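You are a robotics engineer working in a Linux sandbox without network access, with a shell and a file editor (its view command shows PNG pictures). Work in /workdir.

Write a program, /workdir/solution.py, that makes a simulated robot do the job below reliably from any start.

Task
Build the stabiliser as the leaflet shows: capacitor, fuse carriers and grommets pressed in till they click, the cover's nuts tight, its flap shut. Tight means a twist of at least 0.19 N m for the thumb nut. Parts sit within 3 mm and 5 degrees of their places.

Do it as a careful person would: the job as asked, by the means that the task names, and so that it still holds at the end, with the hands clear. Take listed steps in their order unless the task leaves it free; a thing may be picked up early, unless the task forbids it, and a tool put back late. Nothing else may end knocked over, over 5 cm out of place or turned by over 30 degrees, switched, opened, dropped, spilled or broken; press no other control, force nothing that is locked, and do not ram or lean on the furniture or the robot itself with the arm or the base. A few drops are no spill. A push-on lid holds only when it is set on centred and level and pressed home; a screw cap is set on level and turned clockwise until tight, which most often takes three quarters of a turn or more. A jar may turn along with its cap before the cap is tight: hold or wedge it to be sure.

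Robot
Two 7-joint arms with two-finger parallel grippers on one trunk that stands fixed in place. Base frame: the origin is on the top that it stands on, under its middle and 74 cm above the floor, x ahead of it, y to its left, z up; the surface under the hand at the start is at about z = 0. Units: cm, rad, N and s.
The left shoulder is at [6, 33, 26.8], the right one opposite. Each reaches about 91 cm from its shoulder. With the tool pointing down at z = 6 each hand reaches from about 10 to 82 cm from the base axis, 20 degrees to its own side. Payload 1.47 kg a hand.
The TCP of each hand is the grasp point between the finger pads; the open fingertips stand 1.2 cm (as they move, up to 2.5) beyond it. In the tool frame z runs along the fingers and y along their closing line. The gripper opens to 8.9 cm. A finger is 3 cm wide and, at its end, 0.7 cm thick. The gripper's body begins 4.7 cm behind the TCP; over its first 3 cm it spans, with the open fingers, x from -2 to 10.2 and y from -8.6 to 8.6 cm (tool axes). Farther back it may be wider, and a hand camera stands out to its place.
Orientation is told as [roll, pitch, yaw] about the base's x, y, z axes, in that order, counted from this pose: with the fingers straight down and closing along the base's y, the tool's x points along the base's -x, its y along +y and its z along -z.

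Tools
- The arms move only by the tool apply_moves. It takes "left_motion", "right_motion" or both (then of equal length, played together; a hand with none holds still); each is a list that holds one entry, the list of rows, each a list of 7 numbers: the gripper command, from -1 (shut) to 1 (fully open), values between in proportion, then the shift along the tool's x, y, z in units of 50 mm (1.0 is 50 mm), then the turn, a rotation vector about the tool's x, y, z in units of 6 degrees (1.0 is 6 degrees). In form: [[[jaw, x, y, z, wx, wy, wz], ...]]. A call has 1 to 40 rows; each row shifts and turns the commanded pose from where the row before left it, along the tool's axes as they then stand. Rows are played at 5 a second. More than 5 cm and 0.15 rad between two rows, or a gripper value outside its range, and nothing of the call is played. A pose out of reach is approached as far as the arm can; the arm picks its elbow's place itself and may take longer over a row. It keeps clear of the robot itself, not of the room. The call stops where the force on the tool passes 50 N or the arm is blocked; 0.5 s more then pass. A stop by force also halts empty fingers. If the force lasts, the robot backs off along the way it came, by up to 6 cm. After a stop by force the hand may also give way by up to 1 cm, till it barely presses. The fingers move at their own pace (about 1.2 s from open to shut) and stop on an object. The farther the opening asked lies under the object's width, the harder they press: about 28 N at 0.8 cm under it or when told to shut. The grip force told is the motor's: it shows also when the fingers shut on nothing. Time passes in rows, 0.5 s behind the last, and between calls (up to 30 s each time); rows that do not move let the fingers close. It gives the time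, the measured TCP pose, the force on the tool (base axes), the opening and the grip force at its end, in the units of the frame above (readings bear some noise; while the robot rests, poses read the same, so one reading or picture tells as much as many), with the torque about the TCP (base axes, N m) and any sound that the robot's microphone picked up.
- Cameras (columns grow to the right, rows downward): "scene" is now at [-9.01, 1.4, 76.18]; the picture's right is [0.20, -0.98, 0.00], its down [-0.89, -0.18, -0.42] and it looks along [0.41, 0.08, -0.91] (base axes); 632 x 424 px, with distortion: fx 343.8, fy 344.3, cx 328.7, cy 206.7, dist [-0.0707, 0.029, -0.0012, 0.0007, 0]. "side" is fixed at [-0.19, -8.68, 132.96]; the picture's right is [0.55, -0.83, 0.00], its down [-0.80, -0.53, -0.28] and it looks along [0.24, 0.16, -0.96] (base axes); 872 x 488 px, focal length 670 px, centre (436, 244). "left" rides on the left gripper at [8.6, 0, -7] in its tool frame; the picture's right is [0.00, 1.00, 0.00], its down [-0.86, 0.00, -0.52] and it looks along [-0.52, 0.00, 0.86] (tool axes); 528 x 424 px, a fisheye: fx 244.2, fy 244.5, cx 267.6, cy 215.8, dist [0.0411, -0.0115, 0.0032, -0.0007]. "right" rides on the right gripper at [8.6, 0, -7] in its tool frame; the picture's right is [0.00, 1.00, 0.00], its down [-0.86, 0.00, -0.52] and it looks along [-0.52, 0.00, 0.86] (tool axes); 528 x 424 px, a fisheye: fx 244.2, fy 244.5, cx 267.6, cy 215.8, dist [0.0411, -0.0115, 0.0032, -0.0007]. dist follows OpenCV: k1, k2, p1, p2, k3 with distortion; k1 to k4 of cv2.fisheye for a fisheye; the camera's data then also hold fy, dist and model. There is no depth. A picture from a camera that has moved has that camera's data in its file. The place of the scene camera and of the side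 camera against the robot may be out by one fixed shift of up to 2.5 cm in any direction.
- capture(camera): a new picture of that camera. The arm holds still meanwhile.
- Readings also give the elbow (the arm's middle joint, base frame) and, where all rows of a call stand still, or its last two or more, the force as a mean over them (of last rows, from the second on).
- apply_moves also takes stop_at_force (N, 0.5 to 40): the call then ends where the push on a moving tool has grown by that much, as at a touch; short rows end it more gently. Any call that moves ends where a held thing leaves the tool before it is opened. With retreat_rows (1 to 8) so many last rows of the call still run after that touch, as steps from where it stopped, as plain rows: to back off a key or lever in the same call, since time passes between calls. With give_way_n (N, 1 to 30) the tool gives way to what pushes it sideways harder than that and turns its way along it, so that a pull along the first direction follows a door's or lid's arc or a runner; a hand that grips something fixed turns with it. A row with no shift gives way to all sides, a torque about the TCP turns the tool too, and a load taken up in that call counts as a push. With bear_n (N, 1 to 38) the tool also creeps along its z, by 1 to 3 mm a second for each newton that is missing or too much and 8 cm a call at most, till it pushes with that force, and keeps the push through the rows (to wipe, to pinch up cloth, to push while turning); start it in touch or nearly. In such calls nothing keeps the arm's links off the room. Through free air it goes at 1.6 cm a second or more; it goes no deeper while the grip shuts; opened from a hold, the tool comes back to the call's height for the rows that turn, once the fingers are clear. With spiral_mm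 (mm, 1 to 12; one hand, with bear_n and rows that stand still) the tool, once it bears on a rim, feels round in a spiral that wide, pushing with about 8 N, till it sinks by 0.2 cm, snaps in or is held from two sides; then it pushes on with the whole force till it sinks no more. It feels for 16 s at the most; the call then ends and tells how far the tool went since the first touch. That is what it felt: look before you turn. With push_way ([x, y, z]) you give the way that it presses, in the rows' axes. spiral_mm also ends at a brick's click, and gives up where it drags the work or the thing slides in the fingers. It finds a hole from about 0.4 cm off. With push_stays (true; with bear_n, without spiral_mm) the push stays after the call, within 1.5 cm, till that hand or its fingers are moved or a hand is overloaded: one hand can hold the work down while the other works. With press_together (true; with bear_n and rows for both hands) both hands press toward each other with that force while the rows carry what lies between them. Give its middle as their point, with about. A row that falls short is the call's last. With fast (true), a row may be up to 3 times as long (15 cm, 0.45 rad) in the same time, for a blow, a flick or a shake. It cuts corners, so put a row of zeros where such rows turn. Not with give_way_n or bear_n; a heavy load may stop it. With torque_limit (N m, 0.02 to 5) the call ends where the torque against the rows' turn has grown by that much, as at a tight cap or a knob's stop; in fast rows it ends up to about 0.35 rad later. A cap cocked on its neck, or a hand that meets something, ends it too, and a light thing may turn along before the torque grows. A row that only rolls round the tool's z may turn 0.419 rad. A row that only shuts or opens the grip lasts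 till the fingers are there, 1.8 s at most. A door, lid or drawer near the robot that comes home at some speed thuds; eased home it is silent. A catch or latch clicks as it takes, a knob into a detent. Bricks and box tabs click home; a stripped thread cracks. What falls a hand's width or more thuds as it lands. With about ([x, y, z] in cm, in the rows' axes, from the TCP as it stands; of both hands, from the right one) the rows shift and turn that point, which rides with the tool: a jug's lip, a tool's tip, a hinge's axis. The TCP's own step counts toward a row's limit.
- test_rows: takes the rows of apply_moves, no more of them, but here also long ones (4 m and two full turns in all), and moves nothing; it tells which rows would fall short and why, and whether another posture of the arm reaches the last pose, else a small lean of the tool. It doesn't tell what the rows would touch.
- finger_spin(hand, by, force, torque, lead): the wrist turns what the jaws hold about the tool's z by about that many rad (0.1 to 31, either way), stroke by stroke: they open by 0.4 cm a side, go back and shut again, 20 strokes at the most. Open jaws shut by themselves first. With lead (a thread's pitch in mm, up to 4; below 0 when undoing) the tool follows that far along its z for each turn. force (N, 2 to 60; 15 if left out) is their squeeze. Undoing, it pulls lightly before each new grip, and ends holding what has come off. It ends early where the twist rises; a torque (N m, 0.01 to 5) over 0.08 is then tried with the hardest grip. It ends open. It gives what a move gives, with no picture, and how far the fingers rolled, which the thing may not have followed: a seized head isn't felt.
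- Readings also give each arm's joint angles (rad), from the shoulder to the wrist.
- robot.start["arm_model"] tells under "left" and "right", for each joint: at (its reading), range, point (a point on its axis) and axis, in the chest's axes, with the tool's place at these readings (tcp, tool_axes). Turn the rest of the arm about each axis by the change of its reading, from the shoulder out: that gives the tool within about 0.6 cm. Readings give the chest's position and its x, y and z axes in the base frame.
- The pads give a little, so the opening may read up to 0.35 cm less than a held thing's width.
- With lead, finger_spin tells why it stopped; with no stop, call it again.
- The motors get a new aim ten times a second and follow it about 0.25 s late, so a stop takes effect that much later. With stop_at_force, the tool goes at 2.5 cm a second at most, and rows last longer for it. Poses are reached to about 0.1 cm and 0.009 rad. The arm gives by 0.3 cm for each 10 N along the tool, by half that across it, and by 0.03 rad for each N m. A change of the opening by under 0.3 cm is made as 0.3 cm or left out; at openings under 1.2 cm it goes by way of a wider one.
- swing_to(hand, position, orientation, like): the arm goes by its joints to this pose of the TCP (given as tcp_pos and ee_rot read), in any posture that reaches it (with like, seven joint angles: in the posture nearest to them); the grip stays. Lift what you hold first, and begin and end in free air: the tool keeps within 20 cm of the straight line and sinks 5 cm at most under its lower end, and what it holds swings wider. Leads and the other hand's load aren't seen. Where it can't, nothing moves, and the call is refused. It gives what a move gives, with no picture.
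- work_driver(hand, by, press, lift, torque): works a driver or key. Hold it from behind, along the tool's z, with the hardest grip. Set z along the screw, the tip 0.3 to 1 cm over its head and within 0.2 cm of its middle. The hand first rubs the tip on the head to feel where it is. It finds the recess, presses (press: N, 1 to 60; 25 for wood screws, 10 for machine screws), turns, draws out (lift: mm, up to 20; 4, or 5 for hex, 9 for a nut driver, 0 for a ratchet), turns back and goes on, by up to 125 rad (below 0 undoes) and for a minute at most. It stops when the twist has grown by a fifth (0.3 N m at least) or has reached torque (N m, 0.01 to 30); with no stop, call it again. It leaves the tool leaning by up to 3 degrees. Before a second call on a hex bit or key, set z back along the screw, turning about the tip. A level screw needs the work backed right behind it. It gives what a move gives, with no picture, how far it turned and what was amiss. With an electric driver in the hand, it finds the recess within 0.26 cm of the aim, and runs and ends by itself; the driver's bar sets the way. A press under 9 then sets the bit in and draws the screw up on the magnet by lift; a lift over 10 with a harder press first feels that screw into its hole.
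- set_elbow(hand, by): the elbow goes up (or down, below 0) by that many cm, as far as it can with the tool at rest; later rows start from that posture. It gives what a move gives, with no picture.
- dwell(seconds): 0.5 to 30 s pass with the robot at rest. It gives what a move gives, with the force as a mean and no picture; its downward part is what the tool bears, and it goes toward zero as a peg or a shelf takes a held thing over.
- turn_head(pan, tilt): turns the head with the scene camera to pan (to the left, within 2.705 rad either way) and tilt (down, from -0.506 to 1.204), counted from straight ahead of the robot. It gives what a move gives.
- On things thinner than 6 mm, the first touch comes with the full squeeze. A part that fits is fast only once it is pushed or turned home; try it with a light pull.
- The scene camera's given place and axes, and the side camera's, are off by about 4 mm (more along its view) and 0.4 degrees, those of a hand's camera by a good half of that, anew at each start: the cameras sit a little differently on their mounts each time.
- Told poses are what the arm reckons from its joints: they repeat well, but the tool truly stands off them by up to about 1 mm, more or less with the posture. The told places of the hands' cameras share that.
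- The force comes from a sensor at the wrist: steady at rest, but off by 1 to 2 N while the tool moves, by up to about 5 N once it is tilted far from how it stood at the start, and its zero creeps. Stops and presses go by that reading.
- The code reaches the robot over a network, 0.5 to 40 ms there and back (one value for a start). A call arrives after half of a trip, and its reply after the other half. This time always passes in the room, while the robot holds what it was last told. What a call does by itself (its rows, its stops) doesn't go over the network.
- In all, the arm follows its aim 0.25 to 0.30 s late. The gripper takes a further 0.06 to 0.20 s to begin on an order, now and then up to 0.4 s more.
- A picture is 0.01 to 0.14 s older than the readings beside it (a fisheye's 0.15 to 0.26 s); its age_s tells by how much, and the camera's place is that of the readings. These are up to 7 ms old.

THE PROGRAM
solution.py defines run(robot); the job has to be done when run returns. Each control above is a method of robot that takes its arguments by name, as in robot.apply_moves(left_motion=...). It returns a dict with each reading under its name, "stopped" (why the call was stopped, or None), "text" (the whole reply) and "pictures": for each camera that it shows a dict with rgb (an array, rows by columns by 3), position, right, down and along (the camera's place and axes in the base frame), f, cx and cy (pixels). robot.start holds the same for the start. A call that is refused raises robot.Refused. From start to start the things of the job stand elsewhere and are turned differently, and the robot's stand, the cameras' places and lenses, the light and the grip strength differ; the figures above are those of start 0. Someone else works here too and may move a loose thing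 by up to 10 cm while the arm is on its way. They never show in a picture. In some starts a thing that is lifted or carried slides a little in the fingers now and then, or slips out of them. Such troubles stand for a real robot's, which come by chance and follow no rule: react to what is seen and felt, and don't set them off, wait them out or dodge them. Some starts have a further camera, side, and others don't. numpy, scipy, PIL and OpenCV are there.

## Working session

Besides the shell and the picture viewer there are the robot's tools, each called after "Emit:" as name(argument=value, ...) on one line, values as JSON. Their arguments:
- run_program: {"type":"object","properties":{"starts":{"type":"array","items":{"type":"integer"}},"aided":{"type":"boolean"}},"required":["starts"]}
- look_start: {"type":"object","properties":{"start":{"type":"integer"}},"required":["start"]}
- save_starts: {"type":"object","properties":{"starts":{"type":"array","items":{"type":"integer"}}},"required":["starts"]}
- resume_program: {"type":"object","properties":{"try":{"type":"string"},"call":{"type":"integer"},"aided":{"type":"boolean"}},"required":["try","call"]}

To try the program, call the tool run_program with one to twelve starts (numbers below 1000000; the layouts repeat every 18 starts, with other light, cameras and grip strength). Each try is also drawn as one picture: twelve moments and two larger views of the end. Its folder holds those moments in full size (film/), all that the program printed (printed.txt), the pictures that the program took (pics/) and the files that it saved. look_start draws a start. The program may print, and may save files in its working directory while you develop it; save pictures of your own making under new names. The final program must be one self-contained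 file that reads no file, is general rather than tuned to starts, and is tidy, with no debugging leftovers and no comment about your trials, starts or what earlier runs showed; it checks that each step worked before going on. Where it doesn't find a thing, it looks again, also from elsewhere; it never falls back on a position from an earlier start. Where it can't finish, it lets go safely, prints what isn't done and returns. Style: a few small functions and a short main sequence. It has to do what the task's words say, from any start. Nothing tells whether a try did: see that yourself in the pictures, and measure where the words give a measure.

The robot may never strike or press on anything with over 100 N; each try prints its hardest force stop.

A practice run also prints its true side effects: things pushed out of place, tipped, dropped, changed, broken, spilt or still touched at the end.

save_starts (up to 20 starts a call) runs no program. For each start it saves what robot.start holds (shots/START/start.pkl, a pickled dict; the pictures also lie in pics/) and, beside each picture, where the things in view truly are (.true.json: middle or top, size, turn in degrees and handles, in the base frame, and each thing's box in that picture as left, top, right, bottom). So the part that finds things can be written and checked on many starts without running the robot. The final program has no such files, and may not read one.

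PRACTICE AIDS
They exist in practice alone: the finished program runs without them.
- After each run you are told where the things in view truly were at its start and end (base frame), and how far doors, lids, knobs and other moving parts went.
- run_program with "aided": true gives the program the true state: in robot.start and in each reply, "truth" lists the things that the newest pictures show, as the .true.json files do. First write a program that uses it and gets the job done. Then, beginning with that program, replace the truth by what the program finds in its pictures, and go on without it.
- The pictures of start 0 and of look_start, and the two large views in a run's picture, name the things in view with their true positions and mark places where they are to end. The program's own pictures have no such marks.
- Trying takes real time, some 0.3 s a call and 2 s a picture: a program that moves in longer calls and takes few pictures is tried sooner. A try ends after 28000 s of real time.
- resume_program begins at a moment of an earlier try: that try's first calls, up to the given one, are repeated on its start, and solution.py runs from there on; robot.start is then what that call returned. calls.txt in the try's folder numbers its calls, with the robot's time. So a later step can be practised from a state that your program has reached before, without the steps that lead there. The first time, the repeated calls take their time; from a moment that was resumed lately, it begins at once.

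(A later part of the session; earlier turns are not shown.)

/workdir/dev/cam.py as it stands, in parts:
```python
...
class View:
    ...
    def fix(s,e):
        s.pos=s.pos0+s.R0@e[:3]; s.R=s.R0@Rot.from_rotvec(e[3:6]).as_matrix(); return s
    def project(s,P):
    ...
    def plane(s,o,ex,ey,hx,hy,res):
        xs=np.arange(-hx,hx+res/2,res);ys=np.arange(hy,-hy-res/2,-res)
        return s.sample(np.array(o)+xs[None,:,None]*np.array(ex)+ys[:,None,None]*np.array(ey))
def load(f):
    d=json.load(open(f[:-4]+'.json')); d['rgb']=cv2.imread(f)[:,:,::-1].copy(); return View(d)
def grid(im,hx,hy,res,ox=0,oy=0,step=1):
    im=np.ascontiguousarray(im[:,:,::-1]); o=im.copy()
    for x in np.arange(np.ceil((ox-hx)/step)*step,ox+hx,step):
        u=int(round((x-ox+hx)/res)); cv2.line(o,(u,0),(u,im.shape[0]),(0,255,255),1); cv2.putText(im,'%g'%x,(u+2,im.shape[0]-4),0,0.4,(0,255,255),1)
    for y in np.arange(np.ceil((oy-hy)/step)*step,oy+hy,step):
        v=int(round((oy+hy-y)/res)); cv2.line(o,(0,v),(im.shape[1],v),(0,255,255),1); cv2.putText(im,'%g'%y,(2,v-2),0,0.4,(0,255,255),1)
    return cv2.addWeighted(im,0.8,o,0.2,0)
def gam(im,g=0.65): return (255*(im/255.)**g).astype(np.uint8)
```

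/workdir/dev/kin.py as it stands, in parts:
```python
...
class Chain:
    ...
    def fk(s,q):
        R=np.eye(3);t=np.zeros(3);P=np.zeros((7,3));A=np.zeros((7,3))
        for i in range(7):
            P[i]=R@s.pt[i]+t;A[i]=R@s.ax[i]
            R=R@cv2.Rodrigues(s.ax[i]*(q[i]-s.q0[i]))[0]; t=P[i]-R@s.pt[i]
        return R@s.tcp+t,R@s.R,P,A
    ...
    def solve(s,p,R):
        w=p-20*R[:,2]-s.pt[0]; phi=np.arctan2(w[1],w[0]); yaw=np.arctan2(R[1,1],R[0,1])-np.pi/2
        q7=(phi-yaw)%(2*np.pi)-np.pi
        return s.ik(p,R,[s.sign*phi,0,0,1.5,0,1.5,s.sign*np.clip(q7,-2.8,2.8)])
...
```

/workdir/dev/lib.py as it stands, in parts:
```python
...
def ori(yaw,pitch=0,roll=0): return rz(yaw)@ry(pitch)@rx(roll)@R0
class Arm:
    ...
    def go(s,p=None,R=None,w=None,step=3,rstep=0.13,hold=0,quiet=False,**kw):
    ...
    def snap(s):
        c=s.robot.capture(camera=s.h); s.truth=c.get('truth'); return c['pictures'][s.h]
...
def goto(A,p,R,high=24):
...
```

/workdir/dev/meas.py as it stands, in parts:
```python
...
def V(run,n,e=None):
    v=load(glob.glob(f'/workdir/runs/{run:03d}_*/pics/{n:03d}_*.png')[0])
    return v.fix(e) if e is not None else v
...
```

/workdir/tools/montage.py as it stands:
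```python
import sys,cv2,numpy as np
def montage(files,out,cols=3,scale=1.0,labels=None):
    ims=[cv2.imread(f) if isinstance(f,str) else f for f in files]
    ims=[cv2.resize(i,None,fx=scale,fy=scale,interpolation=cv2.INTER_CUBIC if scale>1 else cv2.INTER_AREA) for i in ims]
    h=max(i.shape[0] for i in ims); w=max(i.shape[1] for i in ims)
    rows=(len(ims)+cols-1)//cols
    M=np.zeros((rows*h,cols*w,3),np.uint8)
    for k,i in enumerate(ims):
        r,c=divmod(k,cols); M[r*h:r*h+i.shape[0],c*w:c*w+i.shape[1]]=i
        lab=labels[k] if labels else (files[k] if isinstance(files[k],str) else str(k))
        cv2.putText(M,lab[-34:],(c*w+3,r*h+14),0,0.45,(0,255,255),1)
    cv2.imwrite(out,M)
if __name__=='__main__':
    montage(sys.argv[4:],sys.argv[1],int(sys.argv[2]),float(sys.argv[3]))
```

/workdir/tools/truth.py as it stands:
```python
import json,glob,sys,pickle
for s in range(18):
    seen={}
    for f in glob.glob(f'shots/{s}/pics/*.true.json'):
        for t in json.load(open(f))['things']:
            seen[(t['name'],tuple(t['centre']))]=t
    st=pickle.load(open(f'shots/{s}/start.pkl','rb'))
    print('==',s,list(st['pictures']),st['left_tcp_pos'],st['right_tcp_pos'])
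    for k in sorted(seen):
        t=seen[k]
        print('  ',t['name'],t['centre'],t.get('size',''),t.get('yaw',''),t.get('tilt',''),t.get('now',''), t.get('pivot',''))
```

View /workdir/v/m.png

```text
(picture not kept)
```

```bash
cd /workdir; ls . dev runs
```

```text
.:
dev
pics
runs
shots
solution.py
start0
tools
v

dev:
__pycache__
cam.py
kin.py
lib.py
meas.py
xl7.npy
xr7.npy

runs:
002_start0
003_start7
004_start7
```

```bash
cd /workdir; cat >> dev/meas.py <<'E'
def seg(a,b,sp=.6,trim=.1):
    a=np.array(a,float);b=np.array(b,float);L=np.linalg.norm(b-a);d=(b-a)/L;return a+d*trim,b-d*trim
def line(a,b,n,trim=.12):
    a,b=seg(a,b,trim=trim);t=np.linspace(0,1,n+1)[:,None];p=a+t*(b-a);return np.stack([p[:-1],p[1:]],1)
def circ(c,r,n=16):
    t=np.linspace(0,2*np.pi,n,endpoint=False);u=np.stack([np.cos(t),np.sin(t),0*t],1);w=np.stack([-np.sin(t),np.cos(t),0*t],1)*r*np.pi/n*.6
    return np.stack([c+r*u-w,c+r*u+w],1)
def rect(c,hx,hy,nx,ny,trim=.12):
    p=[np.array(c)+[a*hx,b*hy,0] for a,b in((-1,-1),(1,-1),(1,1),(-1,1),(-1,-1))]
    return np.concatenate([line(p[i],p[i+1],(nx,ny)[i%2],trim) for i in range(4)])
def search(v,S,reach,pol=None):
    if not hasattr(v,'g'): v.g=cv2.GaussianBlur(v.rgb.astype(np.float32),(0,0),.5)
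    uv=v.project(S);d=uv[:,1]-uv[:,0];L=np.linalg.norm(d,axis=1)+1e-9;n=np.stack([-d[:,1],d[:,0]],1)/L[:,None]
    m=v.project(S.mean(1));o=np.arange(-reach-1,reach+1.01,.5)
    G=m[:,None,None]+np.linspace(-.5,.5,5)[None,:,None,None]*d[:,None,None]+o[None,None,:,None]*n[:,None,None]
    G=G.reshape(len(S)*5,len(o),2).astype(np.float32)
    I=cv2.remap(v.g,G[...,0],G[...,1],cv2.INTER_CUBIC).reshape(len(S),5,len(o),3).mean(1)
    D=I[:,2:]-I[:,:-2];g=np.linalg.norm(D,axis=2)
    if pol is not None: g=np.where(pol[:,None]==0,g,np.maximum(0,-D.sum(2)*pol[:,None]/1.7))
    o=o[1:-1];k=(g*np.exp(-.5*(o/reach)**2))[:,1:-1].argmax(1)+1;i=np.arange(len(S))
    a,b,c=g[i,k-1],g[i,k],g[i,k+1];ok=(b>=a)&(b>=c)&(b>4)&(L>1)&(m[:,0]>5)&(m[:,0]<522)&(m[:,1]>5)&(m[:,1]<350)&(np.hypot(*(m-v.c).T)<265)
    off=o[k]+.25*(a-c)/np.minimum(a-2*b+c,-1e-6)
    return m+n*off[:,None],n,ok*np.minimum(1,b/15)
def fit(vs,model,x0,reaches=(5,3,2,1.5,1.5),pol=None,pre=None,prior=None):
    x=np.array(x0,float)
    for reach in reaches:
        if pre:pre(x)
        S=model(x);M=[search(v,S,reach,pol) for v in vs]
        def res(x):
            if pre:pre(x)
            P=model(x).mean(1)
            return np.concatenate([((v.project(P)-m)*n).sum(1)*w for v,(m,n,w) in zip(vs,M)]+[(x-x0)*.3 if prior is None else prior(x)])
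        r=least_squares(res,x,loss='cauchy',f_scale=reach/4);x=r.x
    return x
def draw(v,S,h=None,s=4):
    uv=v.project(S);c=uv.reshape(-1,2).mean(0);h=h or int(abs(uv-c).max()+12)
    A=np.array([[s,0,s*(h-c[0])],[0,s,s*(h-c[1])]]);im=gam(cv2.warpAffine(v.rgb,A,(int(2*h*s),int(2*h*s)),flags=cv2.INTER_CUBIC))[:,:,::-1].copy()
    for a,b in uv@A[:,:2].T+A[:,2]: cv2.line(im,tuple(np.round(a*16).astype(int).tolist()),tuple(np.round(b*16).astype(int).tolist()),(0,0,255),1,cv2.LINE_AA,4)
    return im
E
cat > /tmp/a.py <<'E'
import sys; sys.path[:0]=['dev']
from meas import *
xr=np.load('dev/xr7.npy');xl=np.load('dev/xl7.npy')
R=[load(f).fix(xr) for f in sorted(glob.glob('runs/003_start7/pics/*right.png'))[1:13]]+[V(4,n,xr) for n in (5,10,15,20,25,27,33)]
# table height by texture, and nut tops
for P,z in (([44.3,-9.8],1.4),([47.2,-15.2],1.4)):
    vs=[V(4,n,xr) for n in (78,83,43,53,63,73)]
    print('nut',fit(vs,lambda x:np.r_[circ(x[:3],x[3],20),circ(x[:3],x[4],8)],[*P,1.6,1.24,.3]))
vs=[V(4,n,xl) for n in (130,134,91,96,105)]
print('cap',fit(vs,lambda x:circ(x[:3],x[3],20),[16.4,11.5,4.7,1.35]))
print('cap',fit(R,lambda x:circ(x[:3],x[3],20),[16.4,11.5,4.7,1.35]))
def W(S): return S@rz(xr[9]).T+[xr[6],xr[7],0]
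for n,m,x0 in (('base',lambda x:rect(x[:3],x[3],x[4],3,6),[-6,0,3.48,1.2,2.5]),('base',lambda x:rect(x[:3],x[3],x[4],3,6),[-2,0,3.48,1.2,2.5]),
   ('slot',lambda x:rect(x[:3],x[3],x[4],1,2,.05),[-6,1.4,3.48,.18,.55]),
   ('stud',lambda x:circ(x[:3],x[3],8),[-9.6,0,8.4,.25]),('stud',lambda x:circ(x[:3],x[3],8),[9.6,0,8.4,.25]),
   ('trafo',lambda x:rect(x[:3],x[3],x[4],5,3),[2.3,2.2,5,2.2,1.1])):
    print(n,fit(R,lambda x:W(m(x)),x0))
m=lambda x:np.r_[rect(x[:3],x[3],x[4],16,8,1.2),rect(x[:3],x[3]-x[5],x[4]-x[5],16,8,1.2)]
print('rim',fit(R,lambda x:W(m(x)),[0,0,6.5,10.7,5,.2],pol=np.repeat([1,-1],48)))
C=np.array([xr[6],xr[7],0]);Q=rz(xr[9])
ims=[grid(gam(v.plane(C+Q@[4,-4.9,4],Q[:,0],[0,0,1],6,4,.0125)),6,4,.0125,4,4) for v in R[-2:]]
for z in (2,2.6):
  ims+=[grid(gam(np.mean([v.plane(C+Q@[7,1,z],Q[:,0],Q[:,1],6,4,.0125) for v in (R[3],R[7],R[10],R[11],R[16])],0)),6,4,.0125,7,1)]
montage(ims,'v/m.png',2)
E
python3 /tmp/a.py
```

```text
nut [44.34  -9.824  1.524  1.184  0.333]
nut [ 47.166 -15.228   1.473   1.215   0.324]
cap [16.388 11.473  4.592  1.334]
cap [16.389 11.447  4.585  1.313]
base [-5.99   0.002  3.51   1.194  2.494]
base [-1.995  0.006  3.498  1.194  2.492]
slot [-5.996  1.404  3.5    0.175  0.557]
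stud [-9.478  0.004  8.332  0.198]
stud [ 9.636 -0.007  8.333  0.225]
trafo [2.385 2.285 5.049 2.252 1.108]
rim [ 0.103  0.009  6.723 10.675  5.018  0.212]
```

View /workdir/v/m.png

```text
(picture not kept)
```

```bash
cd /workdir
cat > /tmp/a.py <<'E'
import sys; sys.path[:0]=['dev']
from meas import *
xr=np.load('dev/xr7.npy');xl=np.load('dev/xl7.npy')
R=[load(f).fix(xr) for f in sorted(glob.glob('runs/003_start7/pics/*right.png'))[1:13]]+[V(4,n,xr) for n in (5,10,15,20,25,27,33)]
def W(S): return S@rz(xr[9]).T+[xr[6],xr[7],0]+rz(xr[9])@[.1,0,.1]
m=lambda x:np.r_[circ(x[:3],x[3],24),circ(x[:3],x[4],24)]
for z in(2.1,2.5): print('ring',fit([R[i] for i in (3,7,10,11,16,17,18)],lambda x:W(m(x)),[6.8,1.4,z,1.62,1.38],reaches=(2,1.5,1.5,1.5)))
cv=[V(4,n,xr) for n in (38,43,48,53,58,63,68,73)]
x=fit(cv,lambda x:np.r_[circ([-x[4],0,0],x[5],8),circ([x[4],0,0],x[5],8)]@rz(x[3]).T+x[:3],[47.3,-33.5,1.1,182.3,9.6,.33]);print('holes',x)
C=np.array([x[0],x[1],.1]);Q=rz(x[3]);W=lambda S:S@Q.T+C
print('outline',fit(cv,lambda x:W(rect(x[:3],x[3],x[4],16,8,1.3)),[0,0,.8,10.9,5.2]))
print('window',fit(cv,lambda x:W(rect(x[:3],x[3],x[4],8,8)),[-4,0,.8,3.8,3.3]))
print('handle',fit(cv[:4],lambda x:W(rect(x[:3],x[3],x[4],1,8,.2)),[.7,0,4.1,.5,2.9]))
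print('vents',fit(cv,lambda x:W(np.concatenate([line([x[0]+x[1]*i-x[2],x[3]*(j-4.5)+s*x[4],x[5]],[x[0]+x[1]*i+x[2],x[3]*(j-4.5)+s*x[4],x[5]],1) for i in(-1,0,1) for j in range(10) for s in (-1,1)]+[line([x[0]+x[1]*i+s*x[2],x[3]*(j-4.5)-.07,x[5]],[x[0]+x[1]*i+s*x[2],x[3]*(j-4.5)+.07,x[5]],1,0) for i in(-1,0,1) for j in range(10) for s in (-1,1)])),[5,2.4,1,.76,.1,.8],reaches=(2,1.5,1.5,1.5)))
def flap(x):
    Rr=rx(-x[3]);return rect([x[4],-x[5],0],x[6],x[5],6,6)@Rr.T+[0,x[1],x[2]]
print('flap',fit([cv[i] for i in (0,1,2,3,5,6,7)],lambda x:W(flap(x)),[0,3.3,.9,114,-4.1,3.3,3.75],reaches=(8,5,3,2,2)))
ims=[]
v=V(4,110,xl);c=np.array([24.7,29.6,0]);Q=rz(-75)
ims+=[grid(gam(v.plane(c+[0,0,z],Q[:,0],Q[:,1],3,3,.0125)),3,3,.0125,step=.5) for z in (1.3,2.2)]
c=np.array([34.8,27.1,0]);Q=rz(-28)
ims+=[grid(gam(V(4,n,xl).plane(c+[0,0,2.6],Q[:,0],Q[:,1],3,3,.0125),.4),3,3,.0125,step=.5) for n in (121,125)]
montage(ims,'v/m.png',4)
E
python3 /tmp/a.py
```

```text
ring [6.822 1.415 2.236 1.623 1.42 ]
ring [6.802 1.388 2.29  1.717 1.412]
holes [ 47.312 -33.542   1.072 182.327   9.582   0.345]
outline [ 0.015 -0.005  0.675 10.934  5.195]
window [-4.001 -0.032  0.805  3.892  3.325]
handle [0.784 0.013 2.969 0.566 3.116]
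vents [4.989 2.391 1.    0.757 0.137 0.804]
flap [  0.      3.27    0.946 113.923  -4.002   3.35    3.714]
```

View /workdir/v/m.png

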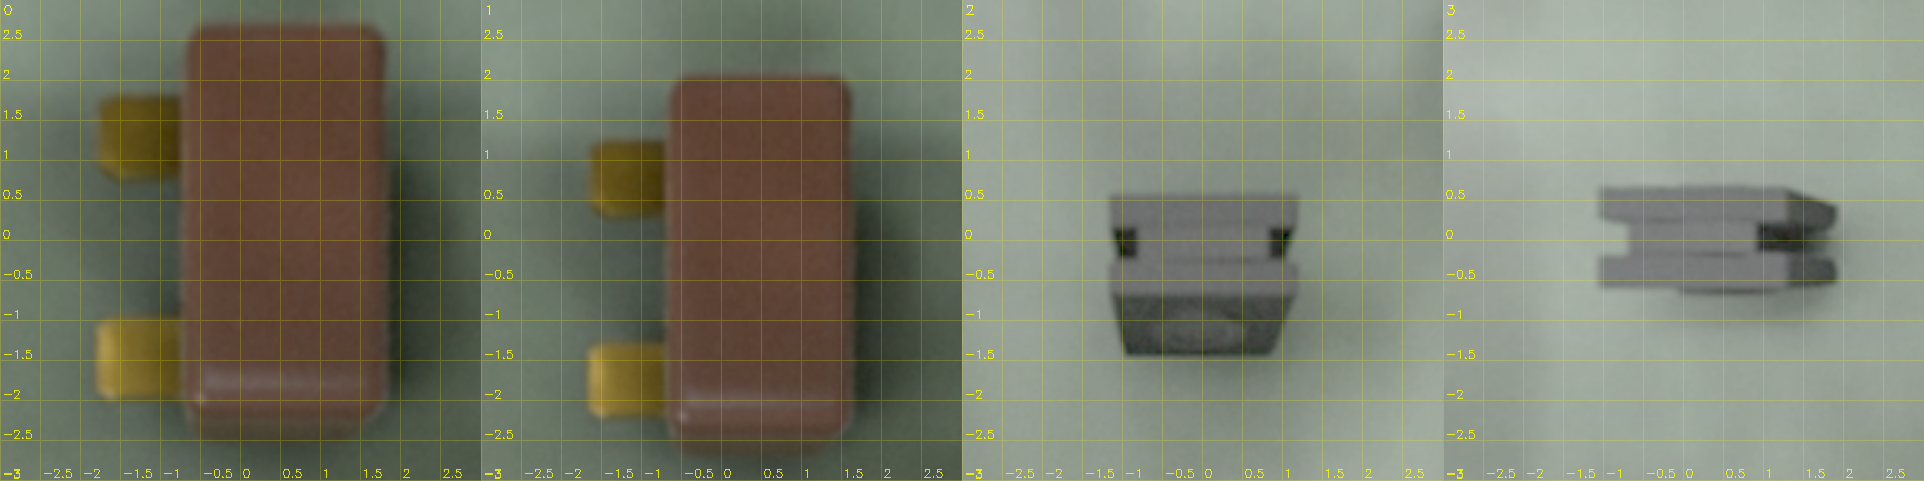

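```bash
cd /workdir
cat > solution.py <<'E'
import sys; sys.path.insert(0,'/workdir/dev')
from lib import *
def run(robot):
    L,R=Arm(robot,'left'),Arm(robot,'right')
    goto(L,[35,8,22],ori(0))
    goto(R,[29,-14,21],ori(90,-55),high=21); R.snap()
    for w in (2.0,): 
        L.go(w=w,hold=8,quiet=True); R.snap()
    goto(L,[33,8,22],ori(90),high=22)
    for w in (8.9,5.6,2.6,0): 
        L.go(w=w,hold=8,quiet=True); R.snap(); L.snap()
    goto(R,[30,-25,25],ori(0))
    goto(R,[30,-28,4],ori(0))
    for w in (8.9,7,5.5,4.5,2.7,1.3,0):
        R.go([30,-28,3.2],w=w,hold=8,quiet=True)
        R.go([30,-28,.5],step=.1,stop_at_force=3)
        R.go(R.p+[0,0,.5],quiet=True)
E
```

```text
(no output)
```

Emit:
run_program(starts=[7])

```text
start 7: the program ran to its end; ended at 73 s after 47 calls; force stops 1, the hardest at 58 N; side effects: none; picture: runs/005_start7/film.png
truly, at the start (base frame, cm): stabiliser case middle [31.2, 0.5, 4.1], turned -102.0 degrees; painted cover middle [47.3, -33.5, 2.1], turned 92.0 degrees; capacitor middle [16.4, 11.5, 2.3], turned -85.0 degrees; fuse carrier middle [24.7, 29.6, 1.0], turned -75.0 degrees; fuse carrier middle [27.9, 14.5, 1.0], turned -129.0 degrees; cable grommet middle [34.8, 27.1, 1.2], turned -28.0 degrees; cable grommet middle [17.0, 21.6, 1.2], turned -102.0 degrees; thumb nut middle [44.3, -9.8, 0.7], turned 75.0 degrees; thumb nut middle [47.2, -15.2, 0.7], turned 37.0 degrees; stripper plate middle [35.6, 45.0, 0.5], turned -90.0 degrees; punch holder middle [45.1, 50.0, 2.8], turned -90.0 degrees; die plate middle [26.6, 45.0, 0.7], turned -90.0 degrees; leaflet middle [63.2, 7.5, 13.3], turned -86.0 degrees; fuse flap middle [51.5, -38.4, 4.4], turned to 114.1 degrees (shut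 0.0, open 110.0)
truly, at the end (base frame, cm): stabiliser case middle [31.2, 0.5, 4.1], turned -102.0 degrees; painted cover middle [47.3, -33.5, 2.1], turned 92.0 degrees; capacitor middle [16.4, 11.5, 2.3], turned -85.0 degrees; fuse carrier middle [24.7, 29.6, 1.0], turned -75.0 degrees; fuse carrier middle [27.9, 14.5, 1.0], turned -129.0 degrees; cable grommet middle [34.8, 27.1, 1.2], turned -28.0 degrees; cable grommet middle [17.0, 21.6, 1.2], turned -102.0 degrees; thumb nut middle [44.3, -9.8, 0.7], turned 75.0 degrees; thumb nut middle [47.2, -15.2, 0.7], turned 37.0 degrees; fuse flap middle [51.5, -38.4, 4.4], turned to 114.1 degrees (shut 0.0, open 110.0); leaflet middle [63.2, 7.5, 13.3], turned -86.0 degrees; stripper plate middle [35.6, 45.0, 0.5], turned -90.0 degrees; die plate middle [26.6, 45.0, 0.7], turned -90.0 degrees
truly, parts that move: fuse flap turns from 0 (shut) to 110 (open) degrees: 114.1 at the start, 114.1 to 114.1 on the way, 114.1 at the end
 so far: 60 N', 'stops so far: 1', "stopped in row 7 (right hand): the force on the tool changed by as much as was asked; the commanded pose now lies on the row's line, as far along as the tool got"]
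go right [ 30.  -28.    0.5] {'stop_at_force': 3} t=61.1 p=[30.01, -27.95, 2.9] rot=[-0.009, 0.002, 0.007] F=[0.2, 0.0, 0.4] T=[-0.02, 0.06, 0.0] w=4.48 gf=0.1 stopped=stopped in row 5 (right hand): the force on the tool changed by as much as was asked; the commanded pose now lies on the row's line, as far along as the tool got ['hardest press of base, trunk or arm so far: 60 N', 'stops so far: 1', "stopped in row 5 (right hand): the force on the tool changed by as much as was asked; the commanded pose now lies on the row's line, as far along as the tool got"]
go right [ 30.  -28.    0.5] {'stop_at_force': 3} t=65.2 p=[29.94, -28.54, 3.32] rot=[-0.023, 0.003, 0.0] F=[0.2, -4.6, 1.2] T=[-0.16, -0.05, 0.03] w=2.8 gf=2.3 stopped=stopped in row 2 (right hand): the force on the tool changed by as much as was asked; the commanded pose now lies on the row's line, as far along as the tool got ['hardest press of base, trunk or arm so far: 60 N', 'stops so far: 1', "stopped in row 2 (right hand): the force on the tool changed by as much as was asked; the commanded pose now lies on the row's line, as far along as the tool got"]
go right [ 30.  -28.    0.5] {'stop_at_force': 3} t=69.4 p=[29.85, -29.15, 3.67] rot=[-0.056, 0.018, -0.003] F=[0.2, -10.5, 0.8] T=[-0.26, -0.01, 0.15] w=1.44 gf=5.6 stopped=stopped in row 3 (right hand): the force on the tool changed by as much as was asked; the commanded pose now lies on the row's line, as far along as the tool got ['hardest press of base, trunk or arm so far: 60 N', 'stops so far: 1', "stopped in row 3 (right hand): the force on the tool changed by as much as was asked; the commanded pose now lies on the row's line, as far along as the tool got"]
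go right [ 30.  -28.    0.5] {'stop_at_force': 3} t=72.1 p=[29.84, -29.32, 3.76] rot=[-0.075, 0.03, -0.003] F=[1.6, -14.1, 1.0] T=[-0.27, 0.27, 0.3] w=1.04 gf=28.2 stopped=stopped in row 1 (right hand): the force on the tool changed by as much as was asked; the commanded pose now lies on the row's line, as far along as the tool got ['hardest press of base, trunk or arm so far: 60 N', 'stops so far: 2, the hardest at 58 N', "stopped in row 1 (right hand): the force on the tool changed by as much as was asked; the commanded pose now lies on the row's line, as far along as the tool got"]
```

```bash
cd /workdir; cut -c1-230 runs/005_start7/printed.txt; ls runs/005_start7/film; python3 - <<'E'
import sys; sys.path[:0]=['dev']
from meas import *
fs=sorted(glob.glob('runs/005_start7/pics/*right.png'))[1:]
montage(fs+[sorted(glob.glob('runs/005_start7/pics/*left.png'))[k] for k in (3,)]+[sorted(glob.glob('runs/005_start7/film/*'))[9]],'v/m.png',4,.8)
E
```

```text
swing left [35.  8. 24.] t=1.6 p=[35.04, 8.02, 23.95] rot=[0.002, -0.002, 0.0] F=[-0.1, -0.4, -0.3] T=[0.05, -0.01, 0.0] w=8.88 gf=0.1 stopped=None [] [0.705, -0.297, 0.005, 2.313, -0.002, 1.127, -2.431]
swing right [ 29. -14.  21.] t=7.5 p=[29.02, -14.03, 21.01] rot=[0.0, -0.958, 1.571] F=[0.1, 0.0, -0.1] T=[0.03, 0.01, 0.0] w=8.88 gf=0.2 stopped=None [] [0.031, -0.742, 0.021, 2.936, 1.086, 1.203, 1.056]
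swing left [33.  8. 22.] t=14.8 p=[32.96, 8.05, 22.0] rot=[-0.002, 0.0, 1.574] F=[0.0, 0.0, 0.0] T=[0.01, 0.01, -0.01] w=2.04 gf=0.2 stopped=None [] [0.705, -0.335, 0.038, 2.405, 0.012, 1.072, -0.831]
swing right [ 30. -25.  25.] t=34.1 p=[29.96, -24.99, 24.98] rot=[-0.001, -0.002, -0.004] F=[0.0, 0.0, 0.1] T=[0.0, 0.0, 0.0] w=8.88 gf=0.1 stopped=None [] [0.524, -0.815, -0.154, 2.632, -0.119, 1.319, -2.691]
swing right [ 30. -28.  24.] t=37.1 p=[30.05, -27.18, 24.17] rot=[-0.011, 0.003, 0.007] F=[0.2, 0.3, -0.4] T=[-0.04, 0.03, 0.0] w=8.88 gf=0.1 stopped=stopped (right hand): the arm was blocked (forearm on something outside); the co
go right [ 30.  -28.    0.5] {'stop_at_force': 3} t=45.7 p=[30.0, -27.38, 1.81] rot=[-0.009, 0.003, 0.007] F=[-0.2, 0.1, -0.2] T=[-0.02, -0.03, 0.01] w=8.88 gf=0.1 stopped=stopped in row 17 (right hand): the force on the tool chan
go right [ 30.  -28.    0.5] {'stop_at_force': 3} t=51.2 p=[30.0, -28.05, 2.45] rot=[-0.009, 0.003, 0.007] F=[-0.1, 0.2, 0.1] T=[-0.04, -0.02, 0.0] w=7.0 gf=0.1 stopped=stopped in row 9 (right hand): the force on the tool changed 
go right [ 30.  -28.    0.5] {'stop_at_force': 3} t=56.1 p=[30.01, -27.98, 2.77] rot=[-0.009, 0.003, 0.007] F=[0.1, 0.4, 0.6] T=[-0.05, 0.06, 0.01] w=5.47 gf=0.8 stopped=stopped in row 7 (right hand): the force on the tool changed
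go right [ 30.  -28.    0.5] {'stop_at_force': 3} t=61.1 p=[30.01, -27.95, 2.9] rot=[-0.009, 0.002, 0.007] F=[0.2, 0.0, 0.4] T=[-0.02, 0.06, 0.0] w=4.48 gf=0.1 stopped=stopped in row 5 (right hand): the force on the tool changed b
go right [ 30.  -28.    0.5] {'stop_at_force': 3} t=65.2 p=[29.94, -28.54, 3.32] rot=[-0.023, 0.003, 0.0] F=[0.2, -4.6, 1.2] T=[-0.16, -0.05, 0.03] w=2.8 gf=2.3 stopped=stopped in row 2 (right hand): the force on the tool changed 
go right [ 30.  -28.    0.5] {'stop_at_force': 3} t=69.4 p=[29.85, -29.15, 3.67] rot=[-0.056, 0.018, -0.003] F=[0.2, -10.5, 0.8] T=[-0.26, -0.01, 0.15] w=1.44 gf=5.6 stopped=stopped in row 3 (right hand): the force on the tool cha
go right [ 30.  -28.    0.5] {'stop_at_force': 3} t=72.1 p=[29.84, -29.32, 3.76] rot=[-0.075, 0.03, -0.003] F=[1.6, -14.1, 1.0] T=[-0.27, 0.27, 0.3] w=1.04 gf=28.2 stopped=stopped in row 1 (right hand): the force on the tool chang
00_0s.png
01_7s.png
02_15s.png
03_22s.png
04_28s.png
05_34s.png
06_46s.png
07_51s.png
08_57s.png
09_62s.png
10_68s.png
11_73s.png
```

View /workdir/v/m.png

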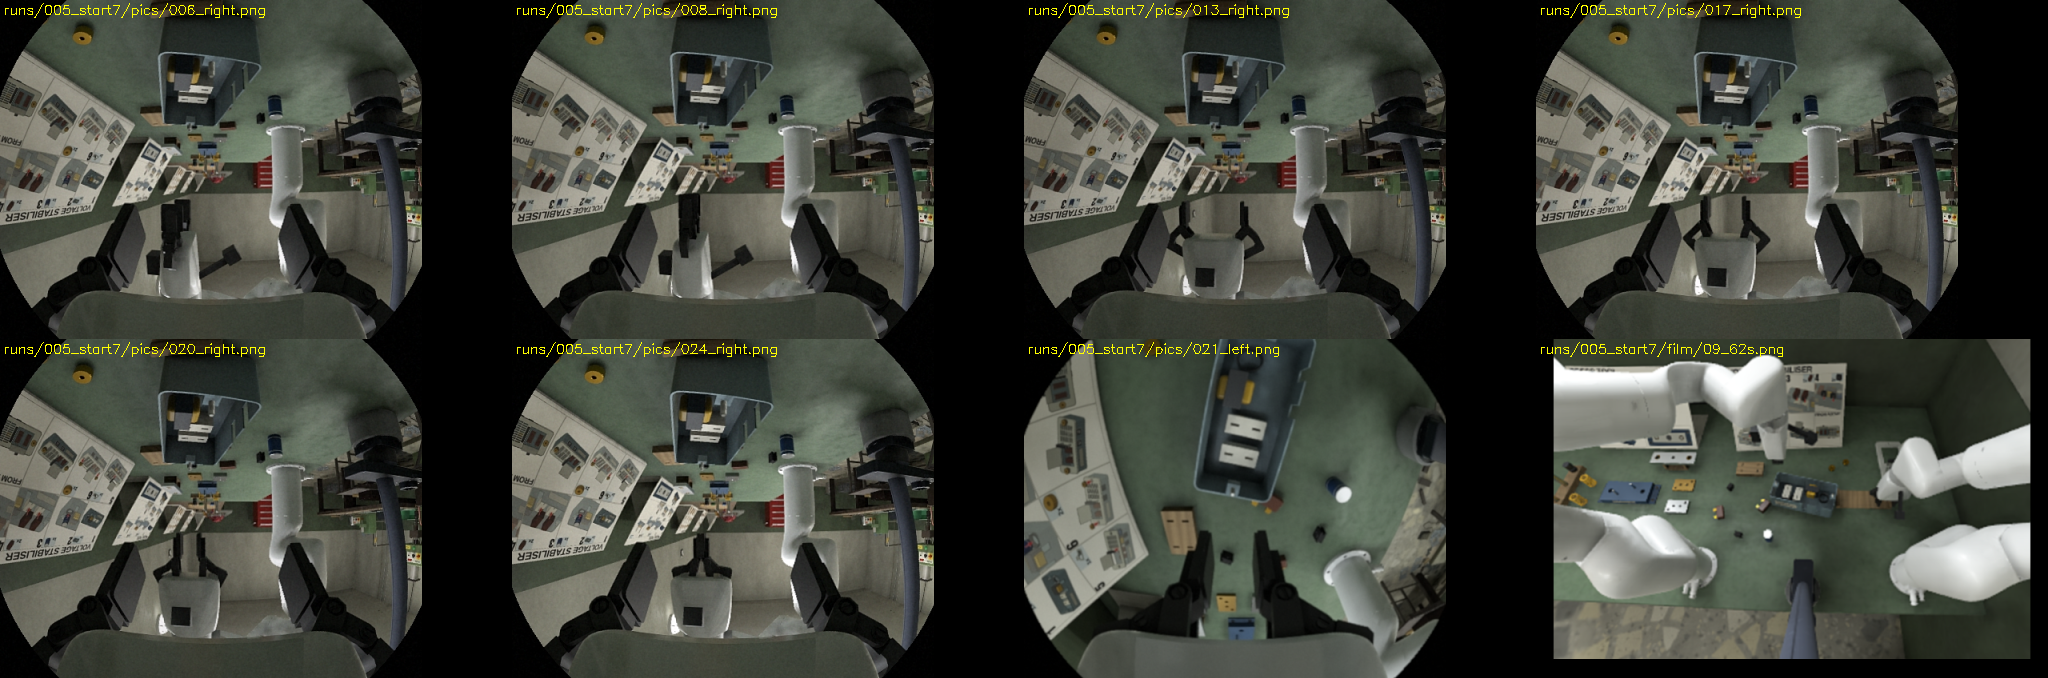

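```bash
cd /workdir; sed -n 5p runs/005_start7/printed.txt | cut -c150-900; python3 - <<'E'
import sys; sys.path[:0]=['dev']
from meas import *
import pickle
from kin import Chain
from lib import ori
st=pickle.load(open('shots/7/start.pkl','rb'));c=Chain(st,'right')
q,e=c.solve(np.array([30,-28,24.]),ori(0));print(q,c.fk(q)[2])
montage(['runs/005_start7/film/05_34s.png','shots/7/pics/000_side.png','runs/005_start7/film/11_73s.png','shots/6/pics/000_side.png'],'v/m.png',2,1)
E
```

```text
=stopped (right hand): the arm was blocked (forearm on something outside); the commanded pose is now the measured one ['the right forearm leant on something, up to 61 N', 'hardest press of base, trunk or arm so far: 60 N', 'stops so far: 1', 'stopped (right hand): the arm was blocked (forearm on something outside); the commanded pose is now the measured one'] [0.443, -0.829, -0.155, 2.662, -0.127, 1.312, -2.777]
[ 0.512 -0.86  -0.239  2.671 -0.186  1.321 -2.741] [[  5.99  -32.99   26.79 ]
 [  5.99  -32.99   26.79 ]
 [-13.367 -43.858  45.918]
 [ -9.852 -43.317  49.788]
 [ 23.001 -30.968  48.677]
 [ 23.001 -30.968  48.677]
 [ 30.002 -28.002  38.98 ]]
```

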